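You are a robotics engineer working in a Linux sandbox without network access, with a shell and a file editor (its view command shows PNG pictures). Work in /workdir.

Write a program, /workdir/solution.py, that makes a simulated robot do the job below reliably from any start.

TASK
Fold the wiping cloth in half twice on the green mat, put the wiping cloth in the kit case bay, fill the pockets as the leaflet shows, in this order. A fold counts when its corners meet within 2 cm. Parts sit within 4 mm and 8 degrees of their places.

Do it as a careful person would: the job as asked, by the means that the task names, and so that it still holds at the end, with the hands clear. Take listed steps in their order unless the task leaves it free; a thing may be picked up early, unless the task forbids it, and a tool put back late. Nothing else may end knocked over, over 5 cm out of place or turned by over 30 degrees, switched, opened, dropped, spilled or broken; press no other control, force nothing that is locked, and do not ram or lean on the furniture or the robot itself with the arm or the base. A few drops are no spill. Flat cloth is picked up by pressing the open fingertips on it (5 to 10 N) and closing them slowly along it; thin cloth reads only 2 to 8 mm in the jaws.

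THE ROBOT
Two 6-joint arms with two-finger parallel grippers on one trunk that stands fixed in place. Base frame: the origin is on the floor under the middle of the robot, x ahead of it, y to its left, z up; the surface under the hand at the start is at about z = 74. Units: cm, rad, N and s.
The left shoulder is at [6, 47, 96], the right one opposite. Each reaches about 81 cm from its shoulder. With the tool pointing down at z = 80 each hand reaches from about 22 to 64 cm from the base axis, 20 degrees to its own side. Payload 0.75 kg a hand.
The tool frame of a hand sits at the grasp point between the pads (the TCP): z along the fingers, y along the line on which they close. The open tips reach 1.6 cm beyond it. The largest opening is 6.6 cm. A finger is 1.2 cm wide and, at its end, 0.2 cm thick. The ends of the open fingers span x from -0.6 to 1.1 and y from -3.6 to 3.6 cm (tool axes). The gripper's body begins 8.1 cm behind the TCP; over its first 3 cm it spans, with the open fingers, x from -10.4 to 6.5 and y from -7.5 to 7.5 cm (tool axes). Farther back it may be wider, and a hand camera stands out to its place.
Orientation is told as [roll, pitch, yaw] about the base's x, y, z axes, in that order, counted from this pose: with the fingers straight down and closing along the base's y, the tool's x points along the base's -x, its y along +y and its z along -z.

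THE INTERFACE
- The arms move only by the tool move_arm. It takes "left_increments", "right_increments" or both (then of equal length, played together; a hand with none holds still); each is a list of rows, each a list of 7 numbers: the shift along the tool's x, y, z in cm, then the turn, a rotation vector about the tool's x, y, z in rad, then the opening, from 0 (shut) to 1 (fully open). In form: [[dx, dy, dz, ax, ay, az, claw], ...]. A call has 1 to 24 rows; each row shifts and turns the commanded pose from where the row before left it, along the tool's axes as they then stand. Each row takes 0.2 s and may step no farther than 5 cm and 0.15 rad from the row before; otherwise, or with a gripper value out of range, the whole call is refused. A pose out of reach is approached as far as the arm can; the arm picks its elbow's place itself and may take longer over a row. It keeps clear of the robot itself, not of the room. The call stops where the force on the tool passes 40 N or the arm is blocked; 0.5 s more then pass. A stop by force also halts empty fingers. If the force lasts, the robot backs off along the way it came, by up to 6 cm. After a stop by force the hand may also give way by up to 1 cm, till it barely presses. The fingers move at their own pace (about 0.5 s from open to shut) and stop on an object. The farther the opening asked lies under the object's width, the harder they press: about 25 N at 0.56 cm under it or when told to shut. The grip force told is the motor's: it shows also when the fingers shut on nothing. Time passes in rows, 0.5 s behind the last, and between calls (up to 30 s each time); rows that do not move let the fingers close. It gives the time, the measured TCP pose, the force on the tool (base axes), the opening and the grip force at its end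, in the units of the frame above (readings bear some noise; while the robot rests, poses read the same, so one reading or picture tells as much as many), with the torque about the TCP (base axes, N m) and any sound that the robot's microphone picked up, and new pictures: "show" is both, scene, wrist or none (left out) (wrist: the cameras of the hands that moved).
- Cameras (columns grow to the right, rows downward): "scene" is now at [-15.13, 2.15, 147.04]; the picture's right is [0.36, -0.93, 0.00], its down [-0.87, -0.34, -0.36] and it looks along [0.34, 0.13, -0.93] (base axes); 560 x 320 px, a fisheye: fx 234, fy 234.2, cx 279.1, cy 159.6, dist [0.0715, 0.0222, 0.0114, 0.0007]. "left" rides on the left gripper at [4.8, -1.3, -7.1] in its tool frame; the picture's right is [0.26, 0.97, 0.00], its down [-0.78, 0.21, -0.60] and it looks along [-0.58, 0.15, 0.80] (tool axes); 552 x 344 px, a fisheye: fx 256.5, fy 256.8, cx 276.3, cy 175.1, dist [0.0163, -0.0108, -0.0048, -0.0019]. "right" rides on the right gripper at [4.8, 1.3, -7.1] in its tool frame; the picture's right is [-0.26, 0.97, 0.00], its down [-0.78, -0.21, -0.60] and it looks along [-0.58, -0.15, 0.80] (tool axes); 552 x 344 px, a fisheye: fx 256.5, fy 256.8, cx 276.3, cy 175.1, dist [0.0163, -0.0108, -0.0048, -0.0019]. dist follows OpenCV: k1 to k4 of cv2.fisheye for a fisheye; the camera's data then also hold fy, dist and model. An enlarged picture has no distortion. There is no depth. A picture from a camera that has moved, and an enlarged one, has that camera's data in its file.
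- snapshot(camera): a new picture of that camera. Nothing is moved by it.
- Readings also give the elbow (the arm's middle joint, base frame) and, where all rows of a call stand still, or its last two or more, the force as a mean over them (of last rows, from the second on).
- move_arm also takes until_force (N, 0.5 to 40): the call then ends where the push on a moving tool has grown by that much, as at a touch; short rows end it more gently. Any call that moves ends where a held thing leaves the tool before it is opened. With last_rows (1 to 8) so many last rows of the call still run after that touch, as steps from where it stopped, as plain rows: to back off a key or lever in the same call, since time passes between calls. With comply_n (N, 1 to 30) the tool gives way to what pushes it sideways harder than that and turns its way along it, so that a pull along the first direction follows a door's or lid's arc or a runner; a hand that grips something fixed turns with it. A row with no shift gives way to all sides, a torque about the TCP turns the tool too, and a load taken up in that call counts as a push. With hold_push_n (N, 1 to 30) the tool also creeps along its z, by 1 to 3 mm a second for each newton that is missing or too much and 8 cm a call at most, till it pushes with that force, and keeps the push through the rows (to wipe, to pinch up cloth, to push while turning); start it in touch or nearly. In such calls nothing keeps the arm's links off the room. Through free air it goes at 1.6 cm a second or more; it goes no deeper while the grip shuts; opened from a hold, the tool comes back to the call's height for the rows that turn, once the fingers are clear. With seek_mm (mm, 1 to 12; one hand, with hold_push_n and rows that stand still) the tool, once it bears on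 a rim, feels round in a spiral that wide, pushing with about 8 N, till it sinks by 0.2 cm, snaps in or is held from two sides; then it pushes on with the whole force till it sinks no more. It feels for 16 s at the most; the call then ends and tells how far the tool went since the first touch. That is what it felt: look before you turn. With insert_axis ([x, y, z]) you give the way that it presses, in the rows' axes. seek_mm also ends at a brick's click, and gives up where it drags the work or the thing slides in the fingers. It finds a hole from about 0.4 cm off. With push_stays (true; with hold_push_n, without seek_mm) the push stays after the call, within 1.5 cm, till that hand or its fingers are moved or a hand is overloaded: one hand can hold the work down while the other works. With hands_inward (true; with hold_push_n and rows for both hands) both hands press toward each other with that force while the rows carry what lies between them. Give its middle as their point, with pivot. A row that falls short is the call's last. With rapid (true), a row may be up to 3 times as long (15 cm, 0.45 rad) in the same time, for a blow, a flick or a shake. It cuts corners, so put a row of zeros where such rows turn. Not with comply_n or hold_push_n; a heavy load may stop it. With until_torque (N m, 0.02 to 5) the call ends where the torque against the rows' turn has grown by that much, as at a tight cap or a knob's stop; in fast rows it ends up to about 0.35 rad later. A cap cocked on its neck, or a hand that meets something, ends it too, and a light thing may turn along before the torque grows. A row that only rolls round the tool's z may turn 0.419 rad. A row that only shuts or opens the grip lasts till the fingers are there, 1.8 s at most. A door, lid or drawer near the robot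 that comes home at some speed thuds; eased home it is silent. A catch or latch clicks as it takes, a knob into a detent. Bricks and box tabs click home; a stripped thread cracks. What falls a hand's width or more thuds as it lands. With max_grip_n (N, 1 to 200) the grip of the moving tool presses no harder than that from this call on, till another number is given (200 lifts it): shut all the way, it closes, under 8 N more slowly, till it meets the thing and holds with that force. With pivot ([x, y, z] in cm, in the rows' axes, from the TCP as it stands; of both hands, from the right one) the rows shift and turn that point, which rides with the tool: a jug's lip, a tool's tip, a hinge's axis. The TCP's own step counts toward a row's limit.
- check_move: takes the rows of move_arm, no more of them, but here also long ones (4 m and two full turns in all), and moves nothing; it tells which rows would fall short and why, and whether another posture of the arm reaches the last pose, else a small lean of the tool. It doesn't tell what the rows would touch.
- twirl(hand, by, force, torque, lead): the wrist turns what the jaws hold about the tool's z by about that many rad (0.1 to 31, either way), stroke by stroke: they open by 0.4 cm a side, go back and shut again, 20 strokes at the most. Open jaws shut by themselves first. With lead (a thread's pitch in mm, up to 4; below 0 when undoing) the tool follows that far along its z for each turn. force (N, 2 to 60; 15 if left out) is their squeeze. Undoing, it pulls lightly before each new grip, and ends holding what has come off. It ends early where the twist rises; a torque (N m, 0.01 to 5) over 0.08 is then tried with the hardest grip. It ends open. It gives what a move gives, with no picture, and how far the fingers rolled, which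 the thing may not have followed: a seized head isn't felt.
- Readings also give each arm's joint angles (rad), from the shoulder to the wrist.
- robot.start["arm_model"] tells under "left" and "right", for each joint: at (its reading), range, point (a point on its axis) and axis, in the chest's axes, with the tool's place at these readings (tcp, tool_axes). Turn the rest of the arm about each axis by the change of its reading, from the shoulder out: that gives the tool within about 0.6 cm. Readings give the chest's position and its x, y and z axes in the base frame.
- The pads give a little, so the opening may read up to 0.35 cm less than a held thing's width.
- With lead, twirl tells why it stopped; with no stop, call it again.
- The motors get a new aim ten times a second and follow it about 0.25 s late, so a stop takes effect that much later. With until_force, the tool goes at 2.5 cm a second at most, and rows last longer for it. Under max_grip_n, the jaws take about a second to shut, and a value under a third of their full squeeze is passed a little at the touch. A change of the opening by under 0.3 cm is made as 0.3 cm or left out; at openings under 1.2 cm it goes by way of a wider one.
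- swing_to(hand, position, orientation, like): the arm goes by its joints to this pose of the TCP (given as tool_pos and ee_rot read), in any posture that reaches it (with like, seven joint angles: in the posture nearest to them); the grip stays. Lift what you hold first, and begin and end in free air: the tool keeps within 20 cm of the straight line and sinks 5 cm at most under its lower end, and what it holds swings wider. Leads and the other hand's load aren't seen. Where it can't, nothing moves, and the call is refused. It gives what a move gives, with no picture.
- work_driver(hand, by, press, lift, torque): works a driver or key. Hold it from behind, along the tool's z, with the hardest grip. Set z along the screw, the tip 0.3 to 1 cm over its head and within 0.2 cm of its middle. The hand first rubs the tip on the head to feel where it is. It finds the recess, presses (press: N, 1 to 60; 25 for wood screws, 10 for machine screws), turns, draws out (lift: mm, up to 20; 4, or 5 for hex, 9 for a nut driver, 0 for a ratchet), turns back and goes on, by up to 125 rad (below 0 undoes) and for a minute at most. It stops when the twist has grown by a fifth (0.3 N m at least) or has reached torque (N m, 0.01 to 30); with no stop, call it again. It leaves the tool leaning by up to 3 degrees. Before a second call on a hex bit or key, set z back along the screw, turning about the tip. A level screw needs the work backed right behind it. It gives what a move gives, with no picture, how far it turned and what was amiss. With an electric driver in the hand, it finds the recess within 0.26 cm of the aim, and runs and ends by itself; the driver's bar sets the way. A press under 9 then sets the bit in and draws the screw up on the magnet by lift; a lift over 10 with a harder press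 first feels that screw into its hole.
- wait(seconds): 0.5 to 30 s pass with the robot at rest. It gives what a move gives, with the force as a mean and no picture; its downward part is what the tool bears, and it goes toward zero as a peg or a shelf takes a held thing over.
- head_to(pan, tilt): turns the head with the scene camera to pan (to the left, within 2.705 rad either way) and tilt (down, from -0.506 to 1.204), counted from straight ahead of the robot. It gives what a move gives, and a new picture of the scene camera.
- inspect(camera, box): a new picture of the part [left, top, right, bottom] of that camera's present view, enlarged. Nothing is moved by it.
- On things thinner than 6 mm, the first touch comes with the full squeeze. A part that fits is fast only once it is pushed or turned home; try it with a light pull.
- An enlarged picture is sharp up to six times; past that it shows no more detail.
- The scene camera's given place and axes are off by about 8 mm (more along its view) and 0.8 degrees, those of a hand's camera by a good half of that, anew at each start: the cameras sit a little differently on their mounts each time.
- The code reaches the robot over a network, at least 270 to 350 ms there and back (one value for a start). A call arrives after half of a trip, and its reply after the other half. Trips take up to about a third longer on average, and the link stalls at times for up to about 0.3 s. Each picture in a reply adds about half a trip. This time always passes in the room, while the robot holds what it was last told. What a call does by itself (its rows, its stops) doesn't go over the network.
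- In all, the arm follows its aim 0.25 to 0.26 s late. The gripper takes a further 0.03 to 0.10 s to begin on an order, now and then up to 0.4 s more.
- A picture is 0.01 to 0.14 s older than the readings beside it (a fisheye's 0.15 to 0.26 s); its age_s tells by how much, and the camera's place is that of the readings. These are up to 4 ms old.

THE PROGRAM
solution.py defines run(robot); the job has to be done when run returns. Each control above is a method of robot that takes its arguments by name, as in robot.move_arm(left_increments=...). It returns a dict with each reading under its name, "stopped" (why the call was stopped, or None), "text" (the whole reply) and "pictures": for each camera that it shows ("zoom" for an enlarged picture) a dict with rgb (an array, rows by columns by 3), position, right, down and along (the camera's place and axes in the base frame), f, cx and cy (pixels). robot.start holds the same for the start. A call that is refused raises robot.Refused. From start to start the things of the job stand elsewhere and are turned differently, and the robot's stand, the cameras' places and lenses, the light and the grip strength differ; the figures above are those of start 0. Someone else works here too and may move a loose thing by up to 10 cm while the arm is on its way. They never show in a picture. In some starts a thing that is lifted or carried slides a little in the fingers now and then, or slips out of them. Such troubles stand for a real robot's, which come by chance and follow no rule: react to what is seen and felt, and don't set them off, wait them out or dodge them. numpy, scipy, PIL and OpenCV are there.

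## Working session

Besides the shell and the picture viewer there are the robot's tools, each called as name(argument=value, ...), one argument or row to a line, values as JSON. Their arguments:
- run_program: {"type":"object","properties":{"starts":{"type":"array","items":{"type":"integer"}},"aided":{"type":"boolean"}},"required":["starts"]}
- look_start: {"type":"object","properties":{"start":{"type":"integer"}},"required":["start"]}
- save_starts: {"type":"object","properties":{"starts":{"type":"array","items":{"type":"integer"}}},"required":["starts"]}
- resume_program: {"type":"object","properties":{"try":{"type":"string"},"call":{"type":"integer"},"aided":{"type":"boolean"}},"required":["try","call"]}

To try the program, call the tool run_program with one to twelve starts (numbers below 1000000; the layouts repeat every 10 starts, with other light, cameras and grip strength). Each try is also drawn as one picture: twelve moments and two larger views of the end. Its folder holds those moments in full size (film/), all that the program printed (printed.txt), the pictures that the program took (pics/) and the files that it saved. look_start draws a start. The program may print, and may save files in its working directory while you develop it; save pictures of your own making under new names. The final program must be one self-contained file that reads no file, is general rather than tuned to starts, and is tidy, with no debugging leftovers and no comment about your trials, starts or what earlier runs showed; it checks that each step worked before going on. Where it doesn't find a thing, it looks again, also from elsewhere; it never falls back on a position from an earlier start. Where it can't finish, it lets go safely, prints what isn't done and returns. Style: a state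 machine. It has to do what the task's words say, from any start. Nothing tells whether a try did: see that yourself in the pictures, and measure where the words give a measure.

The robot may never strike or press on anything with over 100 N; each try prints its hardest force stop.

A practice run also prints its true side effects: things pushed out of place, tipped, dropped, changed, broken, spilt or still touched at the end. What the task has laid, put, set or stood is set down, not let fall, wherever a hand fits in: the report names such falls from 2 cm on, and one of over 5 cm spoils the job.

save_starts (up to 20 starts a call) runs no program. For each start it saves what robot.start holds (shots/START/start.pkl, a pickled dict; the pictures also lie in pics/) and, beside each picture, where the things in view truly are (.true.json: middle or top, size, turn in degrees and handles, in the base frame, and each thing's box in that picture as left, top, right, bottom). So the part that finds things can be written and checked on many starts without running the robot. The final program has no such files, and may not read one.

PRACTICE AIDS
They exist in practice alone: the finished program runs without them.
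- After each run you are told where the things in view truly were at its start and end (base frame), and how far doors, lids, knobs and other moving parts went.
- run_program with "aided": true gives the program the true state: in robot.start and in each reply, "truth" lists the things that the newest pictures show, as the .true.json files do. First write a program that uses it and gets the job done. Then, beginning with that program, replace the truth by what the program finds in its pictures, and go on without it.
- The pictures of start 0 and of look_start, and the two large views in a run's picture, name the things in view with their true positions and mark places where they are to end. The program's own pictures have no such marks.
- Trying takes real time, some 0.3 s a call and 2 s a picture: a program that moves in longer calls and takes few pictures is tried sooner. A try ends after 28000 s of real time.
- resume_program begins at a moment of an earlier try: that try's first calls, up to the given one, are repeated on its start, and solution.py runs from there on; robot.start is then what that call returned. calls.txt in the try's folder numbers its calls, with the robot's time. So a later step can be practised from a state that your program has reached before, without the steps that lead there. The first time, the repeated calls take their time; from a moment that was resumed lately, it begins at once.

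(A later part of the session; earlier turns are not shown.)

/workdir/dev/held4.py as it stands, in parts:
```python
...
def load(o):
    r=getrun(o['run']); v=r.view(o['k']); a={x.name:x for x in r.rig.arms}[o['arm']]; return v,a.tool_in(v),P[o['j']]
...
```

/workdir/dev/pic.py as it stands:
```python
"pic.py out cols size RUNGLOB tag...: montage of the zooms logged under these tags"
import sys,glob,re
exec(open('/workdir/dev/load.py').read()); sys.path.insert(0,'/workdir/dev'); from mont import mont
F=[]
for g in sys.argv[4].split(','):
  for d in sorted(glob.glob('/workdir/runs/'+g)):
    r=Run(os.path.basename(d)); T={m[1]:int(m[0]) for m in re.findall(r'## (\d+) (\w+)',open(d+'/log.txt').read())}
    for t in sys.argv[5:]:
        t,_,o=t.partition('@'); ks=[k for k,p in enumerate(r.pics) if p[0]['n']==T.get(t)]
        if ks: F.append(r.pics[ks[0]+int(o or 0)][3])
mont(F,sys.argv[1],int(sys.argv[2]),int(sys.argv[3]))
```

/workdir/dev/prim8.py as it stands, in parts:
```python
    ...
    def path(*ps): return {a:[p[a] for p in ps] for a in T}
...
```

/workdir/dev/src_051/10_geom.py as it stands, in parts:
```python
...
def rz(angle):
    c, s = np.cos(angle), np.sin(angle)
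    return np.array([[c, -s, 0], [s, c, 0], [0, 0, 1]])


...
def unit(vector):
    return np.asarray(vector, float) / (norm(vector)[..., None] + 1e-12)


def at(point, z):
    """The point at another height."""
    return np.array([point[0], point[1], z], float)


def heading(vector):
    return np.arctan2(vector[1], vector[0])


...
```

```bash
cd /workdir; for d in runs/052_start5*; do echo -n "${d: -3} "; grep -E "^seen|MISS1" $d/log.txt | tr '\n' '|' | cut -c1-330; echo; done; cat > /tmp/n.py <<'E'
exec(open('/workdir/dev/load.py').read())
import ast
for run in sys.argv[1:]:
  for d in sorted(glob.glob('/workdir/runs/%s*'%run),key=lambda d:(int(d.split('start')[1])%10)):
    L=open(d+'/log.txt').read().split('\n'); D={}
    for i,l in enumerate(L):
        m=re.match(r'## (\d+) (\S+) (\[\[.*?\]\]) (\S+) (\S+)',l)
        if m: D[m[2]]=np.array(ast.literal_eval(m[3]))
    if 'in3' not in D: continue
    print(d[-4:],*['%s %s'%(t,D[t].mean(0)[:2].round(1)) for t in ('fold2','twisted','lift3','rim3','in3','bay') if t in D])
E
python3 /tmp/n.py 052
```

```text
500 seen [48.15  9.92] 33.4 32.7 0.93 yaw 0.05|MISS1 [ 0.3 -0.9] [ 0.4 -0.8] seen [42.84 10.49] 33.3 15.6 0.85 yaw -0.06|MISS1 [-1.  -0.4] [-0.9 -0.5] seen [42.77 12.59] 32.8 16.7 0.91 yaw 0.02|

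501 seen [48.14 -0.12] 33.5 32.8 0.93 yaw 0.06|MISS1 [ 0.3 -0.8] [ 0.2 -0.7] seen [42.41  2.9 ] 33.7 16.1 0.84 yaw -0.03|MISS1 [-0.9 -0.3] [-0.7 -0.2] seen [43.34  5.65] 33.2 16.5 0.91 yaw 0.00|

502 seen [45.83  2.47] 33.4 32.8 0.93 yaw 0.10|MISS1 [ 0.  -0.7] [ 0.3 -0.5] seen [42.56  3.94] 33.6 15.9 0.84 yaw -0.03|MISS1 [-0.8 -0.2] [-0.7 -0.3] seen [43.14  5.64] 33.0 16.4 0.90 yaw 0.04|

503 seen [38.82  6.24] 33.7 33.0 0.93 yaw -0.09|MISS1 [ 0.3 -0.8] [ 0.3 -0.6] seen [42.44  5.73] 33.8 16.1 0.84 yaw -0.04|MISS1 [-0.9 -0.4] [-0.7 -0.3] seen [42.99  5.92] 33.6 16.6 0.90 yaw 0.01|

504 seen [47.32  5.82] 33.7 32.9 0.93 yaw 0.12|MISS1 [ 0.4 -1.6] [ 0.2 -0.8] seen [41.8   5.49] 33.8 15.7 0.85 yaw -0.05|MISS1 [-1.4 -0.5] [-1.7 -0.2] seen [42.85  5.45] 33.4 16.6 0.91 yaw 0.01|

505 seen [51.21  3.89] 33.6 32.8 0.93 yaw -0.01|MISS1 [ 0.4 -0.7] [ 0.5 -0.3] seen [42.11  4.49] 33.5 15.7 0.86 yaw -0.05|MISS1 [-0.8 -0.4] [-0.7 -0.5] seen [43.28  6.14] 33.2 16.4 0.91 yaw 0.01|

506 seen [43.05  8.26] 33.6 33.0 0.93 yaw 0.10|MISS1 [ 0.2 -0.7] [ 0.3 -0.6] seen [42.43  6.71] 33.6 16.0 0.87 yaw -0.03|MISS1 [-0.7 -0.3] [-0.7 -0.3] seen [43.49  5.23] 33.2 16.4 0.91 yaw 0.00|

507 seen [42.88  4.9 ] 33.7 33.0 0.93 yaw 0.06|MISS1 [ 2.9 -2.4] [ 0.2 -2.2] seen [42.83  6.77] 34.5 17.5 0.87 yaw -0.02|MISS1 [-2.6 -2.8] [-2.5 -0.3] seen [43.09 10.03] 34.5 17.7 0.90 yaw -0.05|

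508 seen [48.82  0.36] 33.6 32.9 0.93 yaw 0.07|MISS1 [ 0.2 -0.7] [ 0.8 -0.4] seen [42.08  2.67] 32.9 16.6 0.88 yaw 0.01|MISS1 [-0.8 -0.3] [-0.7 -0.6] seen [43.19  6.  ] 33.1 16.7 0.91 yaw -0.03|

509 seen [45.07 -0.86] 33.8 33.0 0.93 yaw -0.14|MISS1 [ 0.1 -0.5] [ 0.5 -0.4] seen [42.72  2.15] 33.3 16.0 0.91 yaw 0.00|MISS1 [-0.6 -0.1] [-0.6 -0.4] seen [43.22  5.55] 33.1 16.9 0.91 yaw -0.02|

510 seen [48.16  9.84] 33.6 33.0 0.93 yaw 0.06|MISS1 [ 0.3 -1. ] [ 0.2 -1.1] seen [42.57 11.21] 33.7 16.4 0.89 yaw -0.02|MISS1 [-1.1 -0.3] [-1.1 -0.3] seen [43.17 11.7 ] 33.3 16.7 0.92 yaw 0.00|

514 seen [47.21  5.93] 33.8 32.9 0.93 yaw 0.12|MISS1 [ 0.4 -1.7] [ 0.5 -1.1] seen [41.61  5.35] 33.4 16.3 0.88 yaw 0.00|MISS1 [-1.7 -0.4] [-2.  -0.3] seen [43.2   5.28] 34.1 16.7 0.90 yaw -0.06|

t510 fold2 [51.9 -2.2] twisted [54.8 19.5] lift3 [53.7 18.8] rim3 [60.  -1.1] in3 [ 59.3 -19.4] bay [ 59.3 -19.3]
t500 fold2 [52.7  3.1] twisted [54.8 19.6] lift3 [54.2 18.2] rim3 [59.7 -0.8] in3 [ 58.7 -19.6] bay [ 58.8 -19.5]
t501 fold2 [54.2 -7.3] twisted [56.   8.7] lift3 [55.1  8.3] rim3 [ 54.7 -12.4] in3 [ 49.7 -30. ] bay [ 49.7 -29.9]
t502 fold2 [54.8 -6. ] twisted [50.4 13.6] lift3 [50.4 12.7] rim3 [52.7 -9.7] in3 [ 54.  -26.8] bay [ 54.  -26.8]
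t503 fold2 [56.5 -8.3] twisted [48.1  9.5] lift3 [47.6  8.8] rim3 [ 46.2 -11.9] in3 [ 47.1 -28.4] bay [ 47.1 -28.6]
t514 fold2 [52.8 -9.4] twisted [46.5 12.9] lift3 [46.  13.1] rim3 [48.6 -7.4] in3 [ 50.4 -24.1] bay [ 50.4 -23.9]
t504 fold2 [55.6 -7.2] twisted [48.1 12.2] lift3 [47.6 11.4] rim3 [49.8 -9.5] in3 [ 52.  -25.8] bay [ 52.  -25.7]
t505 fold2 [54.3 -6.3] twisted [48.4 13.5] lift3 [48.4 12.3] rim3 [50.4 -8.9] in3 [ 50.7 -22.2] bay [ 50.7 -22.2]
t506 fold2 [55.5 -8.8] twisted [47.8 10.8] lift3 [48. 10.] rim3 [45.9 -8.5] in3 [ 45.4 -25.4] bay [ 45.4 -25.2]
t507 fold2 [52.4 -3.7] twisted [43.1 17.6] lift3 [43.1 16.8] rim3 [38.2 -5.2] in3 [ 39. -22.] bay [ 39.  -21.8]
t508 fold2 [54.3 -7.4] twisted [53.1 12.1] lift3 [52.9 11.5] rim3 [ 50.8 -10.2] in3 [ 50.1 -27.9] bay [ 50.1 -27.9]
t509 fold2 [54.5 -7.8] twisted [41.  10.2] lift3 [39.9 10.1] rim3 [ 41.5 -12.1] in3 [ 46.6 -28.8] bay [ 46.6 -28.8]
```

```bash
cd /workdir; python3 dev/pic.py view/a.png 6 320 '052_start500,052_start510,052_start503' twisted shut3 lift3 rim3 half3 in3
```

```text
(no output)
```

View /workdir/view/a.png

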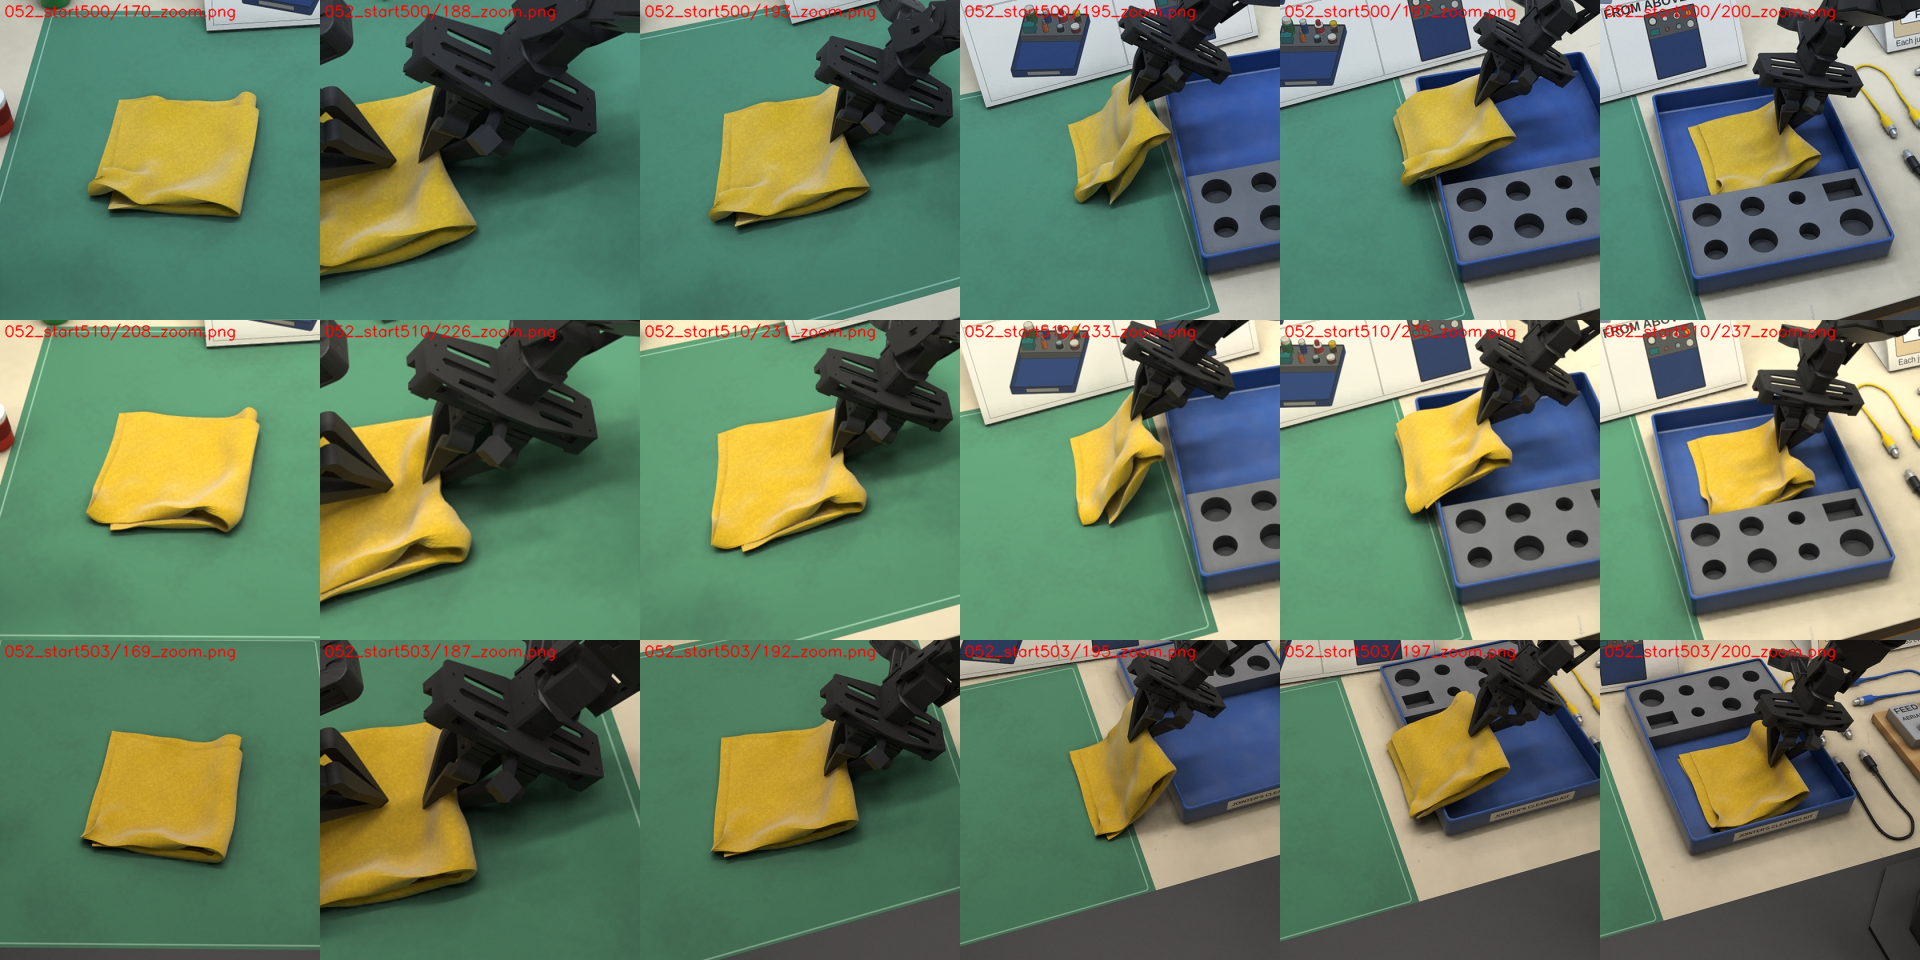

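```bash
cd /workdir; cat > /tmp/o.py <<'E'
exec(open('/workdir/dev/load.py').read())
import ast
rows=[]
for run in sys.argv[1:]:
  for d in glob.glob('/workdir/runs/%s*'%run):
    if not os.path.exists(d+'/log.txt'): continue
    L=open(d+'/log.txt').read().split('\n'); D={}
    for i,l in enumerate(L):
        m=re.match(r'## (\d+) (\S+) (\[\[.*?\]\]) (\S+) (\S+)',l)
        if m: D.setdefault(m[2],np.array(ast.literal_eval(m[3])))
    if 'fold1' not in D: continue
    no=int(d.split('start')[1]); C=D['fold1']; S=D.get('start')
    rows.append((no%10,run,no,(C[3]-C[0])[:2].round(1),(C[2]-C[1])[:2].round(1),S.mean(0)[:2].round(1) if S is not None else ''))
for r in sorted(rows,key=lambda r:r[:3]): print(*r)
E
python3 /tmp/o.py 046 047 048 049 051 052
```

```text
0 046 70 [ 0.1 -1.1] [ 0.4 -0.8] [48.1 10.2]
0 046 110 [ 0.1 -0.9] [ 0.3 -0.8] [48.1 10.2]
0 047 130 [ 0.2 -0.6] [ 0.7 -0.5] [48.1 10.2]
0 047 220 [ 0.2 -0.7] [ 0.6 -0.6] [48.1 10.2]
0 049 360 [ 0.4 -0.9] [ 0.2 -0.9] [48.1 10.2]
0 051 1010 [ 0.3 -0.6] [ 0.7 -0.5] [48.1 10.2]
0 052 500 [ 0.3 -0.9] [ 0.4 -0.8] [48.1 10.2]
0 052 510 [ 0.3 -1. ] [ 0.2 -1.1] [48.1 10.2]
1 046 81 [ 0.4 -1. ] [ 0.4 -0.6] [48.1  0.2]
1 046 101 [ 0.1 -0.8] [ 0.4 -0.7] [48.1  0.2]
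1 047 231 [ 0.3 -0.8] [ 0.2 -0.6] [48.1  0.2]
1 049 371 [ 1.9 -1.6] [ 0.  -1.1] [48.1  0.2]
1 051 1001 [ 0.1 -0.9] [ 0.  -0.8] [48.1  0.2]
1 052 501 [ 0.3 -0.8] [ 0.2 -0.7] [48.1  0.2]
2 046 92 [ 0.3 -0.8] [ 0.1 -0.8] [45.9  2.7]
2 047 142 [ 0.2 -0.7] [ 0.6 -0.6] [45.9  2.7]
2 049 382 [-3.   0.9] [0.4 0.7] [45.9  2.7]
2 052 502 [ 0.  -0.7] [ 0.3 -0.5] [45.9  2.7]
3 046 23 [ 0.3 -0.7] [ 0.3 -0.6] [39.4  6.5]
3 047 153 [ 0.2 -0.7] [ 0.4 -0.6] [39.4  6.5]
3 049 393 [ 0.2 -0.8] [ 0.2 -0.7] [39.4  6.5]
3 052 503 [ 0.3 -0.8] [ 0.3 -0.6] [39.4  6.5]
4 046 4 [ 0.4 -0.1] [1.8 0. ] [47.   5.8]
4 047 164 [ 0.3 -1. ] [ 1.3 -0.8] [47.   5.8]
4 049 404 [ 0.4 -1.3] [ 0.6 -0.7] [47.   5.8]
4 049 464 [ 0.3 -1.3] [ 0.4 -0.7] [47.   5.8]
4 051 1014 [ 0.3 -1.1] [ 0.5 -0.7] [47.   5.8]
4 052 504 [ 0.4 -1.6] [ 0.2 -0.8] [47.   5.8]
4 052 514 [ 0.4 -1.7] [ 0.5 -1.1] [47.   5.9]
5 046 15 [ 0.4 -0.7] [ 0.4 -0.6] [50.6  4.1]
5 047 125 [ 0.4 -0.7] [ 0.7 -0.5] [50.6  4.1]
5 047 175 [ 0.3 -0.7] [ 0.4 -0.4] [50.6  4.1]
5 049 415 [-2.7  0.9] [0.4 0.9] [50.6  4.1]
5 051 1005 [ 0.2 -0.6] [ 0.6 -0.3] [50.6  4.1]
5 052 505 [ 0.4 -0.7] [ 0.5 -0.3] [50.6  4.1]
6 046 36 [ 0.3 -0.7] [ 0.8 -0.6] [42.7  9. ]
6 047 186 [ 0.3 -0.4] [ 2.1 -0.3] [42.7  9. ]
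6 049 426 [ 0.2 -0.8] [ 0.4 -0.8] [42.7  9. ]
6 049 476 [-2.8  0. ] [0.5 0.2] [42.7  9. ]
6 052 506 [ 0.2 -0.7] [ 0.3 -0.6] [42.7  9. ]
7 046 47 [ 0.2 -0.9] [ 0.2 -0.7] [43.1  5.2]
7 047 197 [-0.1 -0.7] [ 0.5 -0.6] [43.1  5.2]
7 049 437 [ 0.3 -0.8] [ 0.3 -0.8] [43.1  5.2]
7 052 507 [ 2.9 -2.4] [ 0.2 -2.2] [43.1  5.2]
8 046 58 [ 0.  -0.7] [ 0.4 -0.5] [48.1  0.2]
8 047 208 [ 0.1 -0.7] [ 0.4 -0.6] [48.1  0.2]
8 049 448 [-3.3  1.3] [0.5 1.4] [48.1  0.2]
8 052 508 [ 0.2 -0.7] [ 0.8 -0.4] [48.1  0.2]
9 046 69 [ 0.1 -0.6] [ 0.4 -0.5] [44.2 -0.5]
9 047 219 [ 0.2 -0.6] [ 0.2 -0.5] [44.2 -0.5]
9 049 459 [ 0.  -0.5] [ 0.5 -0.5] [44.2 -0.5]
9 052 509 [ 0.1 -0.5] [ 0.5 -0.4] [44.2 -0.5]
```

```bash
cd /workdir; python3 dev/pic.py view/a.png 4 470 '052_start504,052_start514,052_start507,052_start502' start lift1 laid1 fold1
```

```text
(no output)
```

View /workdir/view/a.png

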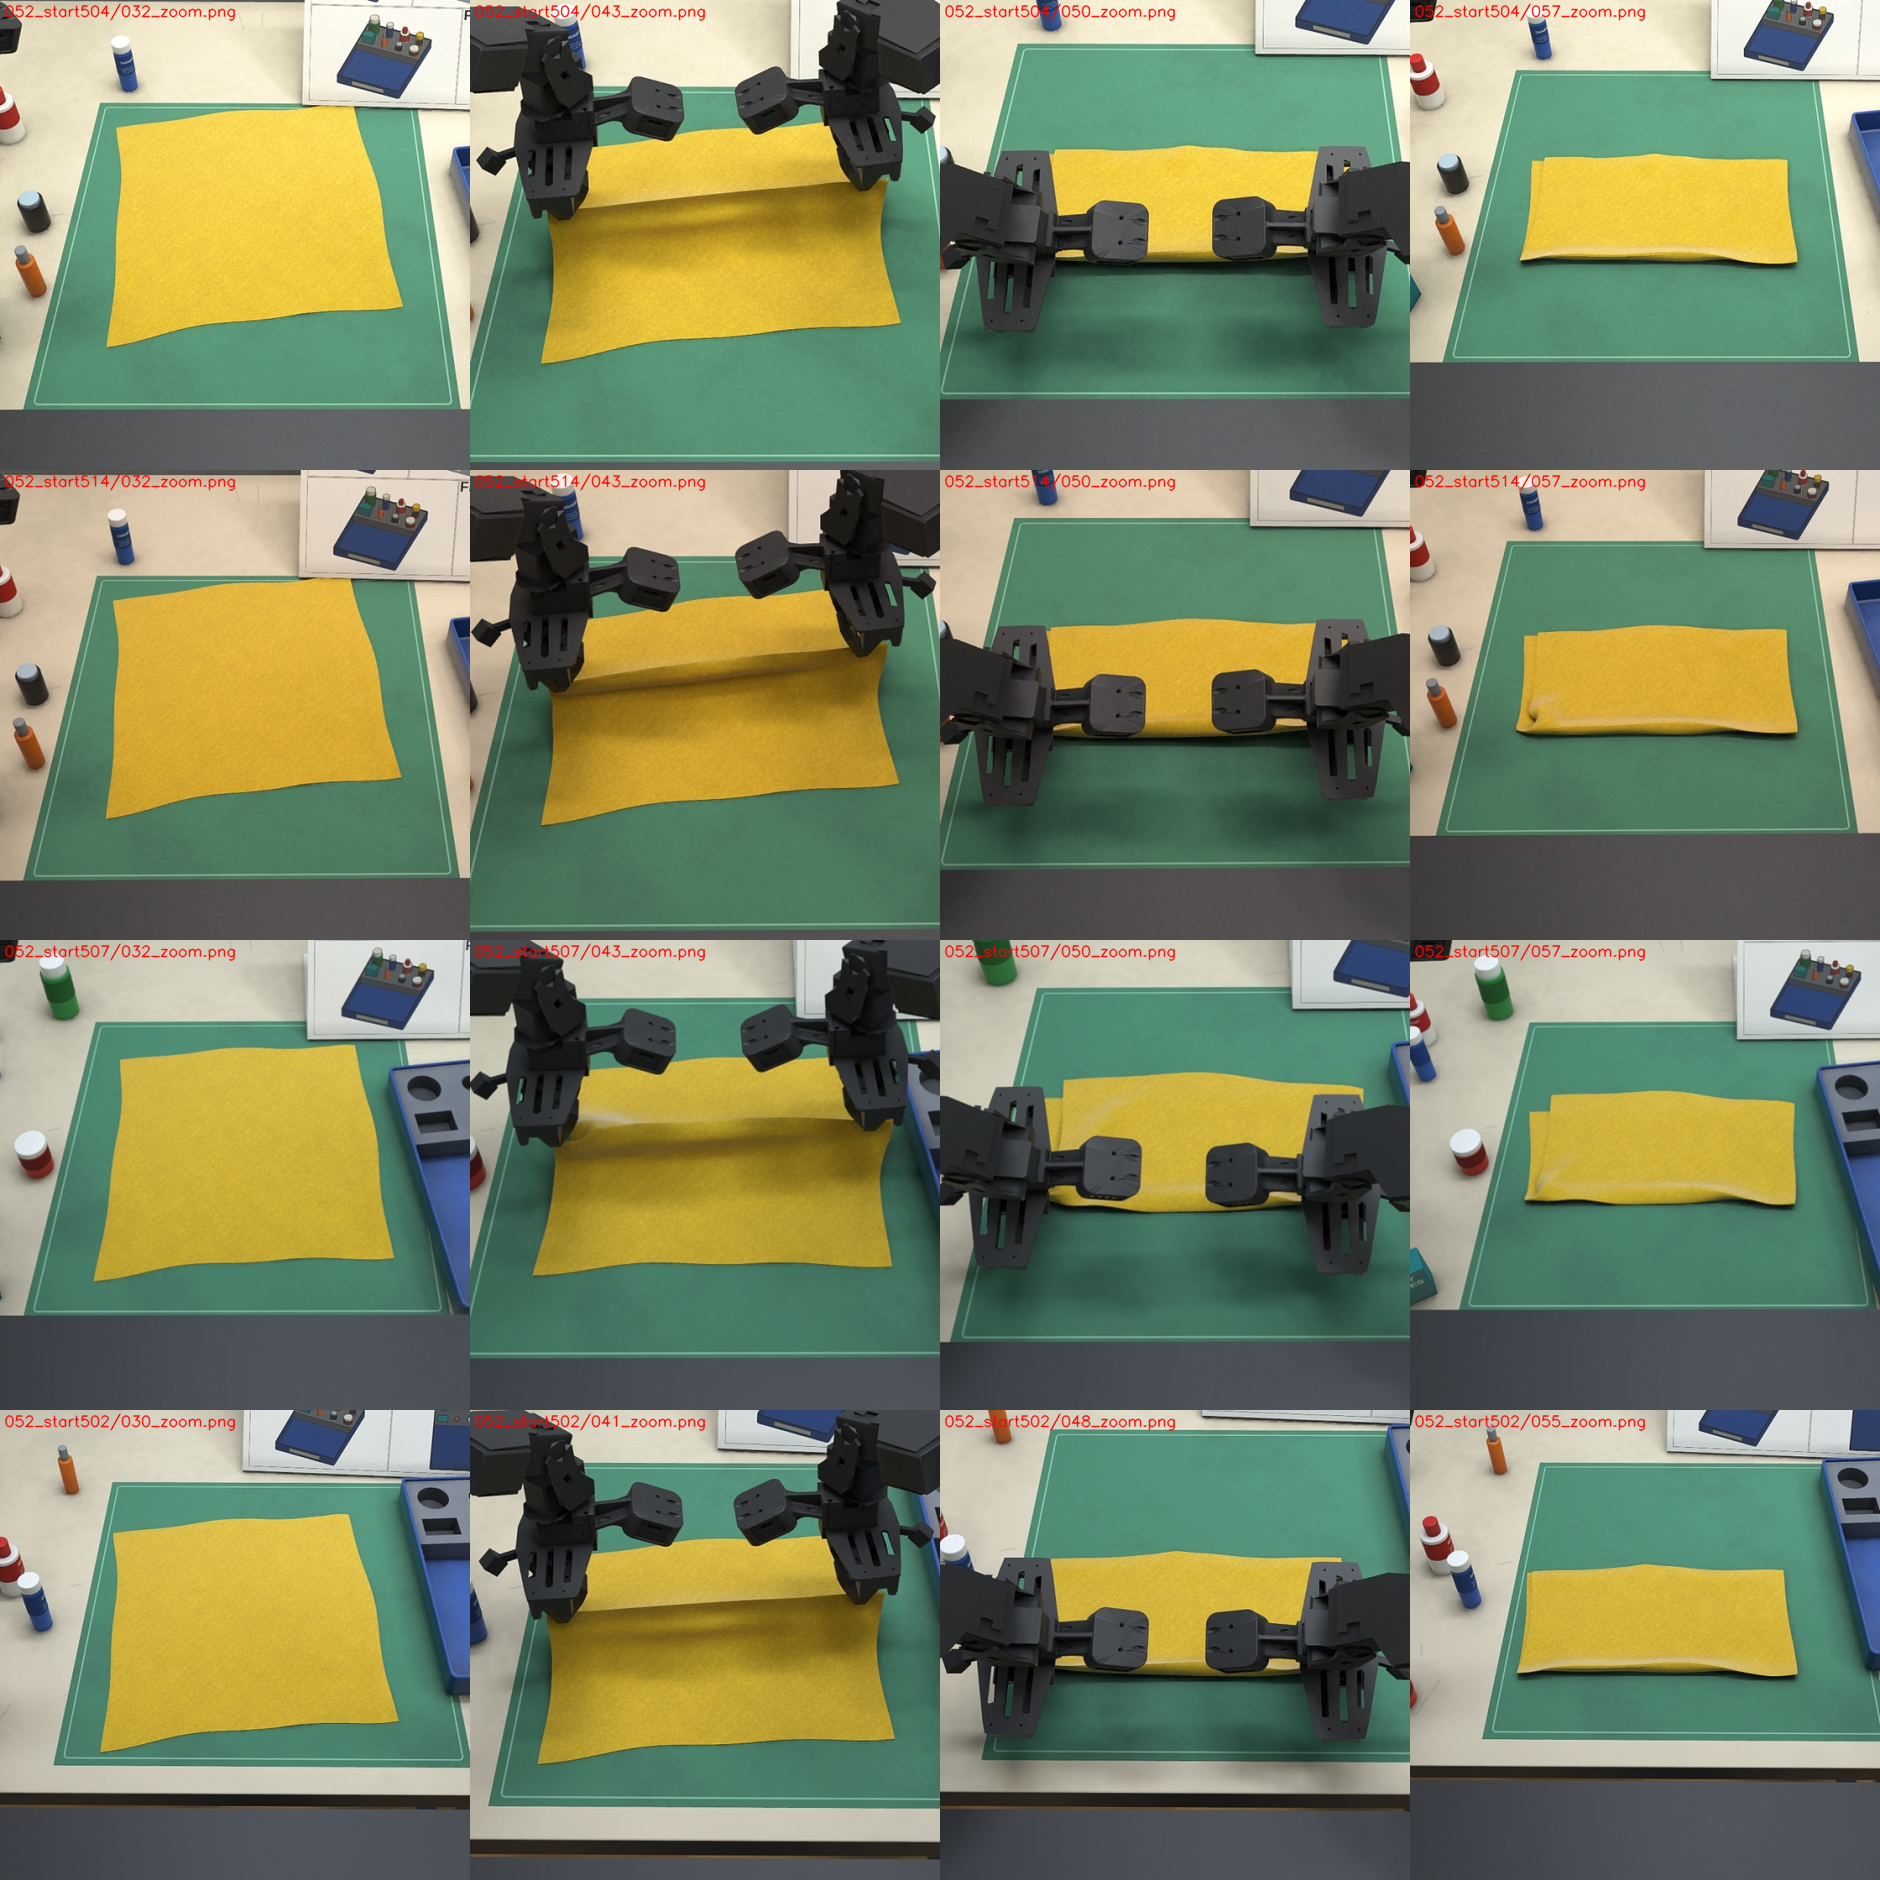

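```bash
cd /workdir; cat > /tmp/p.py <<'E'
exec(open('/workdir/dev/load.py').read())
import ast
rows=[]
for run in sys.argv[1:]:
  for d in glob.glob('/workdir/runs/%s*'%run):
    if not os.path.exists(d+'/log.txt'): continue
    L=open(d+'/log.txt').read().split('\n'); D={}
    for i,l in enumerate(L):
        m=re.match(r'## (\d+) (\S+) (\[\[.*?\]\]) (\S+) (\S+)',l)
        if m: D.setdefault(m[2],np.array(ast.literal_eval(m[3])))
    if 'fold1' not in D or 'start' not in D: continue
    no=int(d.split('start')[1]); C=D['fold1']; S=D['start']
    a=unit(at(S[[3,2]].mean(0)-S[[0,1]].mean(0),0)); R=rz(heading(a))
    s=((S-S.mean(0))@R)[:,:2]
    out='%d %s %4d miss %s %s'%(no%10,run,no,(C[3]-C[0])[:2].round(1),(C[2]-C[1])[:2].round(1))
    if 'lift1' in D:
        l=((D['lift1']-S)@R)[:,:2]
        out+=' lift dx %s dy %s  asym %.1f %.1f'%(l[:,0].round(1),l[:,1].round(1),l[0,0]+l[3,0],l[1,0]+l[2,0])
    if run==sys.argv[-1]: out+='\n      shape '+str(s.round(1).tolist())
    rows.append(out)
print('\n'.join(sorted(rows)))
E
python3 /tmp/p.py 046 047 049 051 052; for v in 049 050 051; do grep -n -A4 "offsets = {arm" dev/src_$v/40_cloth.py; done; ls runs/047_start164 | head -20
```

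```text
0 046   70 miss [ 0.1 -1.1] [ 0.4 -0.8] lift dx [ 2.2  1.1 -4.7 -5.5] dy [1.  0.8 0.4 0.2]  asym -3.3 -3.6
0 046  110 miss [ 0.1 -0.9] [ 0.3 -0.8] lift dx [ 2.1  1.2 -4.4 -5.1] dy [0.7 0.7 0.4 0.3]  asym -2.9 -3.1
0 047  130 miss [ 0.2 -0.6] [ 0.7 -0.5] lift dx [ 2.3  1.3 -4.  -4.8] dy [0.7 0.5 0.1 0.2]  asym -2.5 -2.7
0 047  220 miss [ 0.2 -0.7] [ 0.6 -0.6] lift dx [ 2.5  1.5 -4.2 -5.1] dy [0.6 0.7 0.5 0.4]  asym -2.5 -2.6
0 049  360 miss [ 0.4 -0.9] [ 0.2 -0.9] lift dx [ 2.7  1.5 -4.1 -4.7] dy [0.8 0.8 0.4 0.4]  asym -2.0 -2.6
0 051 1010 miss [ 0.3 -0.6] [ 0.7 -0.5] lift dx [ 2.7  1.9 -4.  -5.1] dy [0.4 0.4 0.4 0.3]  asym -2.4 -2.1
0 052  500 miss [ 0.3 -0.9] [ 0.4 -0.8] lift dx [ 3.5  2.3 -4.1 -5. ] dy [ 0.2  0.2 -0.1 -0.2]  asym -1.5 -1.8
      shape [[-16.5, 16.2], [-15.8, -16.2], [16.5, -16.1], [15.9, 16.1]]
0 052  510 miss [ 0.3 -1. ] [ 0.2 -1.1] lift dx [ 2.4  1.6 -4.3 -5.4] dy [0.5 0.5 0.4 0.3]  asym -3.0 -2.7
      shape [[-16.5, 16.2], [-15.8, -16.2], [16.5, -16.1], [15.8, 16.1]]
1 046   81 miss [ 0.4 -1. ] [ 0.4 -0.6] lift dx [ 2.6  1.9 -4.5 -5. ] dy [0.6 0.6 0.4 0.3]  asym -2.3 -2.5
1 046  101 miss [ 0.1 -0.8] [ 0.4 -0.7] lift dx [ 2.3  1.9 -4.4 -4.9] dy [0.4 0.3 0.2 0.2]  asym -2.6 -2.5
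1 047  231 miss [ 0.3 -0.8] [ 0.2 -0.6] lift dx [ 2.3  1.6 -4.6 -4.8] dy [0.4 0.4 0.2 0.1]  asym -2.5 -3.0
1 049  371 miss [ 1.9 -1.6] [ 0.  -1.1] lift dx [ 3.   1.9 -4.1 -3.7] dy [ 0.3  0.3 -0.2 -0.4]  asym -0.7 -2.2
1 051 1001 miss [ 0.1 -0.9] [ 0.  -0.8] lift dx [ 2.5  1.8 -4.4 -5. ] dy [0.7 0.6 0.4 0.4]  asym -2.5 -2.5
1 052  501 miss [ 0.3 -0.8] [ 0.2 -0.7] lift dx [ 2.6  1.6 -4.8 -5.1] dy [0.7 0.7 0.3 0.3]  asym -2.5 -3.1
      shape [[-16.5, 16.1], [-15.9, -16.1], [16.5, -16.1], [15.9, 16.1]]
2 046   92 miss [ 0.3 -0.8] [ 0.1 -0.8] lift dx [ 2.3  1.4 -4.9 -4.8] dy [0.7 0.7 0.1 0.1]  asym -2.5 -3.5
2 047  142 miss [ 0.2 -0.7] [ 0.6 -0.6] lift dx [ 2.6  1.8 -4.8 -4.5] dy [0.7 0.6 0.1 0. ]  asym -1.9 -3.0
2 049  382 miss [-3.   0.9] [0.4 0.7] lift dx [ 2.2  2.4 -4.3 -5.2] dy [0.3 0.2 0.8 0.8]  asym -3.0 -1.9
2 052  502 miss [ 0.  -0.7] [ 0.3 -0.5] lift dx [ 2.6  1.5 -5.  -5.1] dy [0.8 0.9 0.3 0.3]  asym -2.5 -3.5
      shape [[-16.4, 16.2], [-15.8, -16.2], [16.4, -16.2], [15.8, 16.2]]
3 046   23 miss [ 0.3 -0.7] [ 0.3 -0.6] lift dx [ 2.8  1.2 -4.9 -5.1] dy [ 0.2  0.2 -0.4 -0.3]  asym -2.3 -3.7
3 047  153 miss [ 0.2 -0.7] [ 0.4 -0.6] lift dx [ 3.   1.6 -4.8 -5.2] dy [ 0.2  0.2 -0.3 -0.2]  asym -2.2 -3.2
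3 049  393 miss [ 0.2 -0.8] [ 0.2 -0.7] lift dx [ 3.   2.  -4.8 -4.8] dy [ 0.3  0.4 -0.4 -0.3]  asym -1.8 -2.8
3 052  503 miss [ 0.3 -0.8] [ 0.3 -0.6] lift dx [ 2.7  1.8 -4.9 -5. ] dy [ 0.1  0.  -0.3 -0.3]  asym -2.3 -3.1
      shape [[-16.5, 16.2], [-15.8, -16.2], [16.4, -16.1], [15.8, 16.1]]
4 046    4 miss [ 0.4 -0.1] [1.8 0. ] lift dx [ 3.1  3.3 -5.2 -5.4] dy [0.5 0.4 0.1 0.1]  asym -2.3 -2.0
4 047  164 miss [ 0.3 -1. ] [ 1.3 -0.8] lift dx [ 3.1  1.8 -3.5 -4.5] dy [ 0.8  0.8 -0.3 -0.2]  asym -1.3 -1.6
4 049  404 miss [ 0.4 -1.3] [ 0.6 -0.7] lift dx [ 3.1  1.3 -4.7 -4.6] dy [ 1.3  1.2  0.1 -0.2]  asym -1.5 -3.5
4 049  464 miss [ 0.3 -1.3] [ 0.4 -0.7] lift dx [ 3.1  1.3 -4.9 -4.7] dy [ 1.1  1.  -0.1 -0.3]  asym -1.6 -3.5
4 051 1014 miss [ 0.3 -1.1] [ 0.5 -0.7] lift dx [ 2.4  1.4 -5.  -5.1] dy [ 0.7  0.6  0.1 -0.2]  asym -2.7 -3.6
4 052  504 miss [ 0.4 -1.6] [ 0.2 -0.8] lift dx [ 2.2  1.5 -4.9 -5.2] dy [ 0.7  0.6  0.  -0.4]  asym -3.0 -3.4
      shape [[-16.4, 16.1], [-15.8, -16.1], [16.4, -16.1], [15.8, 16.1]]
4 052  514 miss [ 0.4 -1.7] [ 0.5 -1.1] lift dx [ 3.1  2.4 -4.7 -5.5] dy [ 0.6  0.7  0.1 -0.6]  asym -2.4 -2.3
      shape [[-16.5, 16.2], [-15.8, -16.2], [16.5, -16.2], [15.9, 16.2]]
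5 046   15 miss [ 0.4 -0.7] [ 0.4 -0.6] lift dx [ 2.1  1.5 -4.6 -5.3] dy [ 0.2  0.1 -0.  -0.1]  asym -3.2 -3.1
5 047  125 miss [ 0.4 -0.7] [ 0.7 -0.5] lift dx [ 2.5  1.2 -4.9 -4.9] dy [ 0.4  0.4 -0.2 -0.2]  asym -2.4 -3.7
5 047  175 miss [ 0.3 -0.7] [ 0.4 -0.4] lift dx [ 2.2  1.2 -4.8 -4.8] dy [ 0.3  0.2 -0.2 -0.2]  asym -2.6 -3.6
5 049  415 miss [-2.7  0.9] [0.4 0.9] lift dx [ 2.4  1.6 -4.4 -5.5] dy [-0.1 -0.1  0.4  0.4]  asym -3.1 -2.8
5 051 1005 miss [ 0.2 -0.6] [ 0.6 -0.3] lift dx [ 2.6  1.9 -4.5 -4.7] dy [ 0.3  0.2 -0.  -0. ]  asym -2.1 -2.6
5 052  505 miss [ 0.4 -0.7] [ 0.5 -0.3] lift dx [ 2.4  1.7 -4.8 -4.7] dy [ 0.1  0.  -0.3 -0.4]  asym -2.3 -3.1
      shape [[-16.5, 16.1], [-15.8, -16.1], [16.5, -16.1], [15.9, 16.1]]
6 046   36 miss [ 0.3 -0.7] [ 0.8 -0.6] lift dx [ 2.5  1.5 -4.5 -5.2] dy [0.7 0.6 0.2 0.2]  asym -2.7 -3.0
6 047  186 miss [ 0.3 -0.4] [ 2.1 -0.3] lift dx [ 3.3  3.2 -5.6 -5.3] dy [ 0.5  0.4 -0.3 -0.3]  asym -2.0 -2.4
6 049  426 miss [ 0.2 -0.8] [ 0.4 -0.8] lift dx [ 2.8  1.8 -4.2 -5.2] dy [0.7 0.6 0.3 0.3]  asym -2.4 -2.4
6 049  476 miss [-2.8  0. ] [0.5 0.2] lift dx [ 3.2  1.  -4.3 -4.6] dy [0.9 0.9 0.  0.1]  asym -1.4 -3.3
6 052  506 miss [ 0.2 -0.7] [ 0.3 -0.6] lift dx [ 2.8  1.6 -4.5 -5.5] dy [0.9 0.8 0.6 0.5]  asym -2.7 -2.9
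      shape [[-16.4, 16.2], [-15.8, -16.2], [16.4, -16.2], [15.8, 16.2]]
7 046   47 miss [ 0.2 -0.9] [ 0.2 -0.7] lift dx [ 2.4  1.5 -5.1 -5.6] dy [0.5 0.4 0.1 0. ]  asym -3.2 -3.6
7 047  197 miss [-0.1 -0.7] [ 0.5 -0.6] lift dx [ 2.8  1.9 -5.  -5.1] dy [0.7 0.8 0.3 0.3]  asym -2.2 -3.1
7 049  437 miss [ 0.3 -0.8] [ 0.3 -0.8] lift dx [ 3.4  2.2 -4.5 -4.5] dy [ 0.6  0.6 -0.  -0.1]  asym -1.1 -2.3
7 052  507 miss [ 2.9 -2.4] [ 0.2 -2.2] lift dx [ 4.   2.1 -4.5 -4.1] dy [ 0.7  0.6 -0.9 -0.9]  asym -0.0 -2.3
      shape [[-16.5, 16.2], [-15.8, -16.2], [16.5, -16.1], [15.9, 16.1]]
8 046   58 miss [ 0.  -0.7] [ 0.4 -0.5] lift dx [ 2.1  1.2 -5.2 -4.7] dy [ 0.5  0.4 -0.1 -0.1]  asym -2.6 -4.0
8 047  208 miss [ 0.1 -0.7] [ 0.4 -0.6] lift dx [ 2.2  1.6 -4.5 -4.5] dy [0.7 0.5 0.2 0.2]  asym -2.3 -2.9
8 049  448 miss [-3.3  1.3] [0.5 1.4] lift dx [ 2.4  2.  -4.7 -5.2] dy [-0.  -0.1  0.5  0.5]  asym -2.8 -2.7
8 052  508 miss [ 0.2 -0.7] [ 0.8 -0.4] lift dx [ 2.2  1.9 -4.3 -4.5] dy [ 0.3  0.2 -0.  -0.1]  asym -2.3 -2.4
      shape [[-16.5, 16.1], [-15.9, -16.1], [16.5, -16.1], [15.9, 16.1]]
9 046   69 miss [ 0.1 -0.6] [ 0.4 -0.5] lift dx [ 2.3  2.1 -4.6 -4.7] dy [-0.2 -0.2 -0.3 -0.5]  asym -2.3 -2.4
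9 047  219 miss [ 0.2 -0.6] [ 0.2 -0.5] lift dx [ 2.3  2.1 -5.  -4.8] dy [ 0.  -0.  -0.2 -0.3]  asym -2.5 -2.9
9 049  459 miss [ 0.  -0.5] [ 0.5 -0.5] lift dx [ 3.4  3.3 -4.3 -4.1] dy [-0.5 -0.6 -0.7 -0.8]  asym -0.7 -1.0
9 052  509 miss [ 0.1 -0.5] [ 0.5 -0.4] lift dx [ 2.4  2.4 -4.6 -4.5] dy [-0.2 -0.3 -0.2 -0.3]  asym -2.1 -2.2
      shape [[-16.5, 16.2], [-15.9, -16.2], [16.5, -16.2], [15.9, 16.2]]
184:    offsets = {arm: left_of(ahead) * arm.side * (length / 2 - 1.9) + ahead * OPT[arm.name] for arm in rig.arms}
185-    turns = {arm: tilt(-ahead, 0.01) @ across(arm, [at(centre + offsets[arm] + ahead, TABLE)], ahead)
186-             for arm in rig.arms}
187-
188-    def pose(arm, point, height, squared, lean):
184:    offsets = {arm: left_of(ahead) * arm.side * (length / 2 - 1.9) for arm in rig.arms}
185-    offsets[rig.right] += ahead * 0.25
186-    turns = {arm: tilt(-ahead, 0.01) @ across(arm, [at(centre + offsets[arm] + ahead, TABLE)], ahead)
187-             for arm in rig.arms}
188-
184:    offsets = {arm: left_of(ahead) * arm.side * (length / 2 - 1.9) for arm in rig.arms}
185-    offsets[rig.right] += ahead * 0.25
186-    turns = {arm: tilt(-ahead, 0.01) @ across(arm, [at(centre + offsets[arm] + ahead, TABLE)], ahead)
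187-             for arm in rig.arms}
188-
cal.pkl
calls.txt
film
film.png
log.pkl
log.txt
pics
printed.txt
solution.py
start.pkl
```

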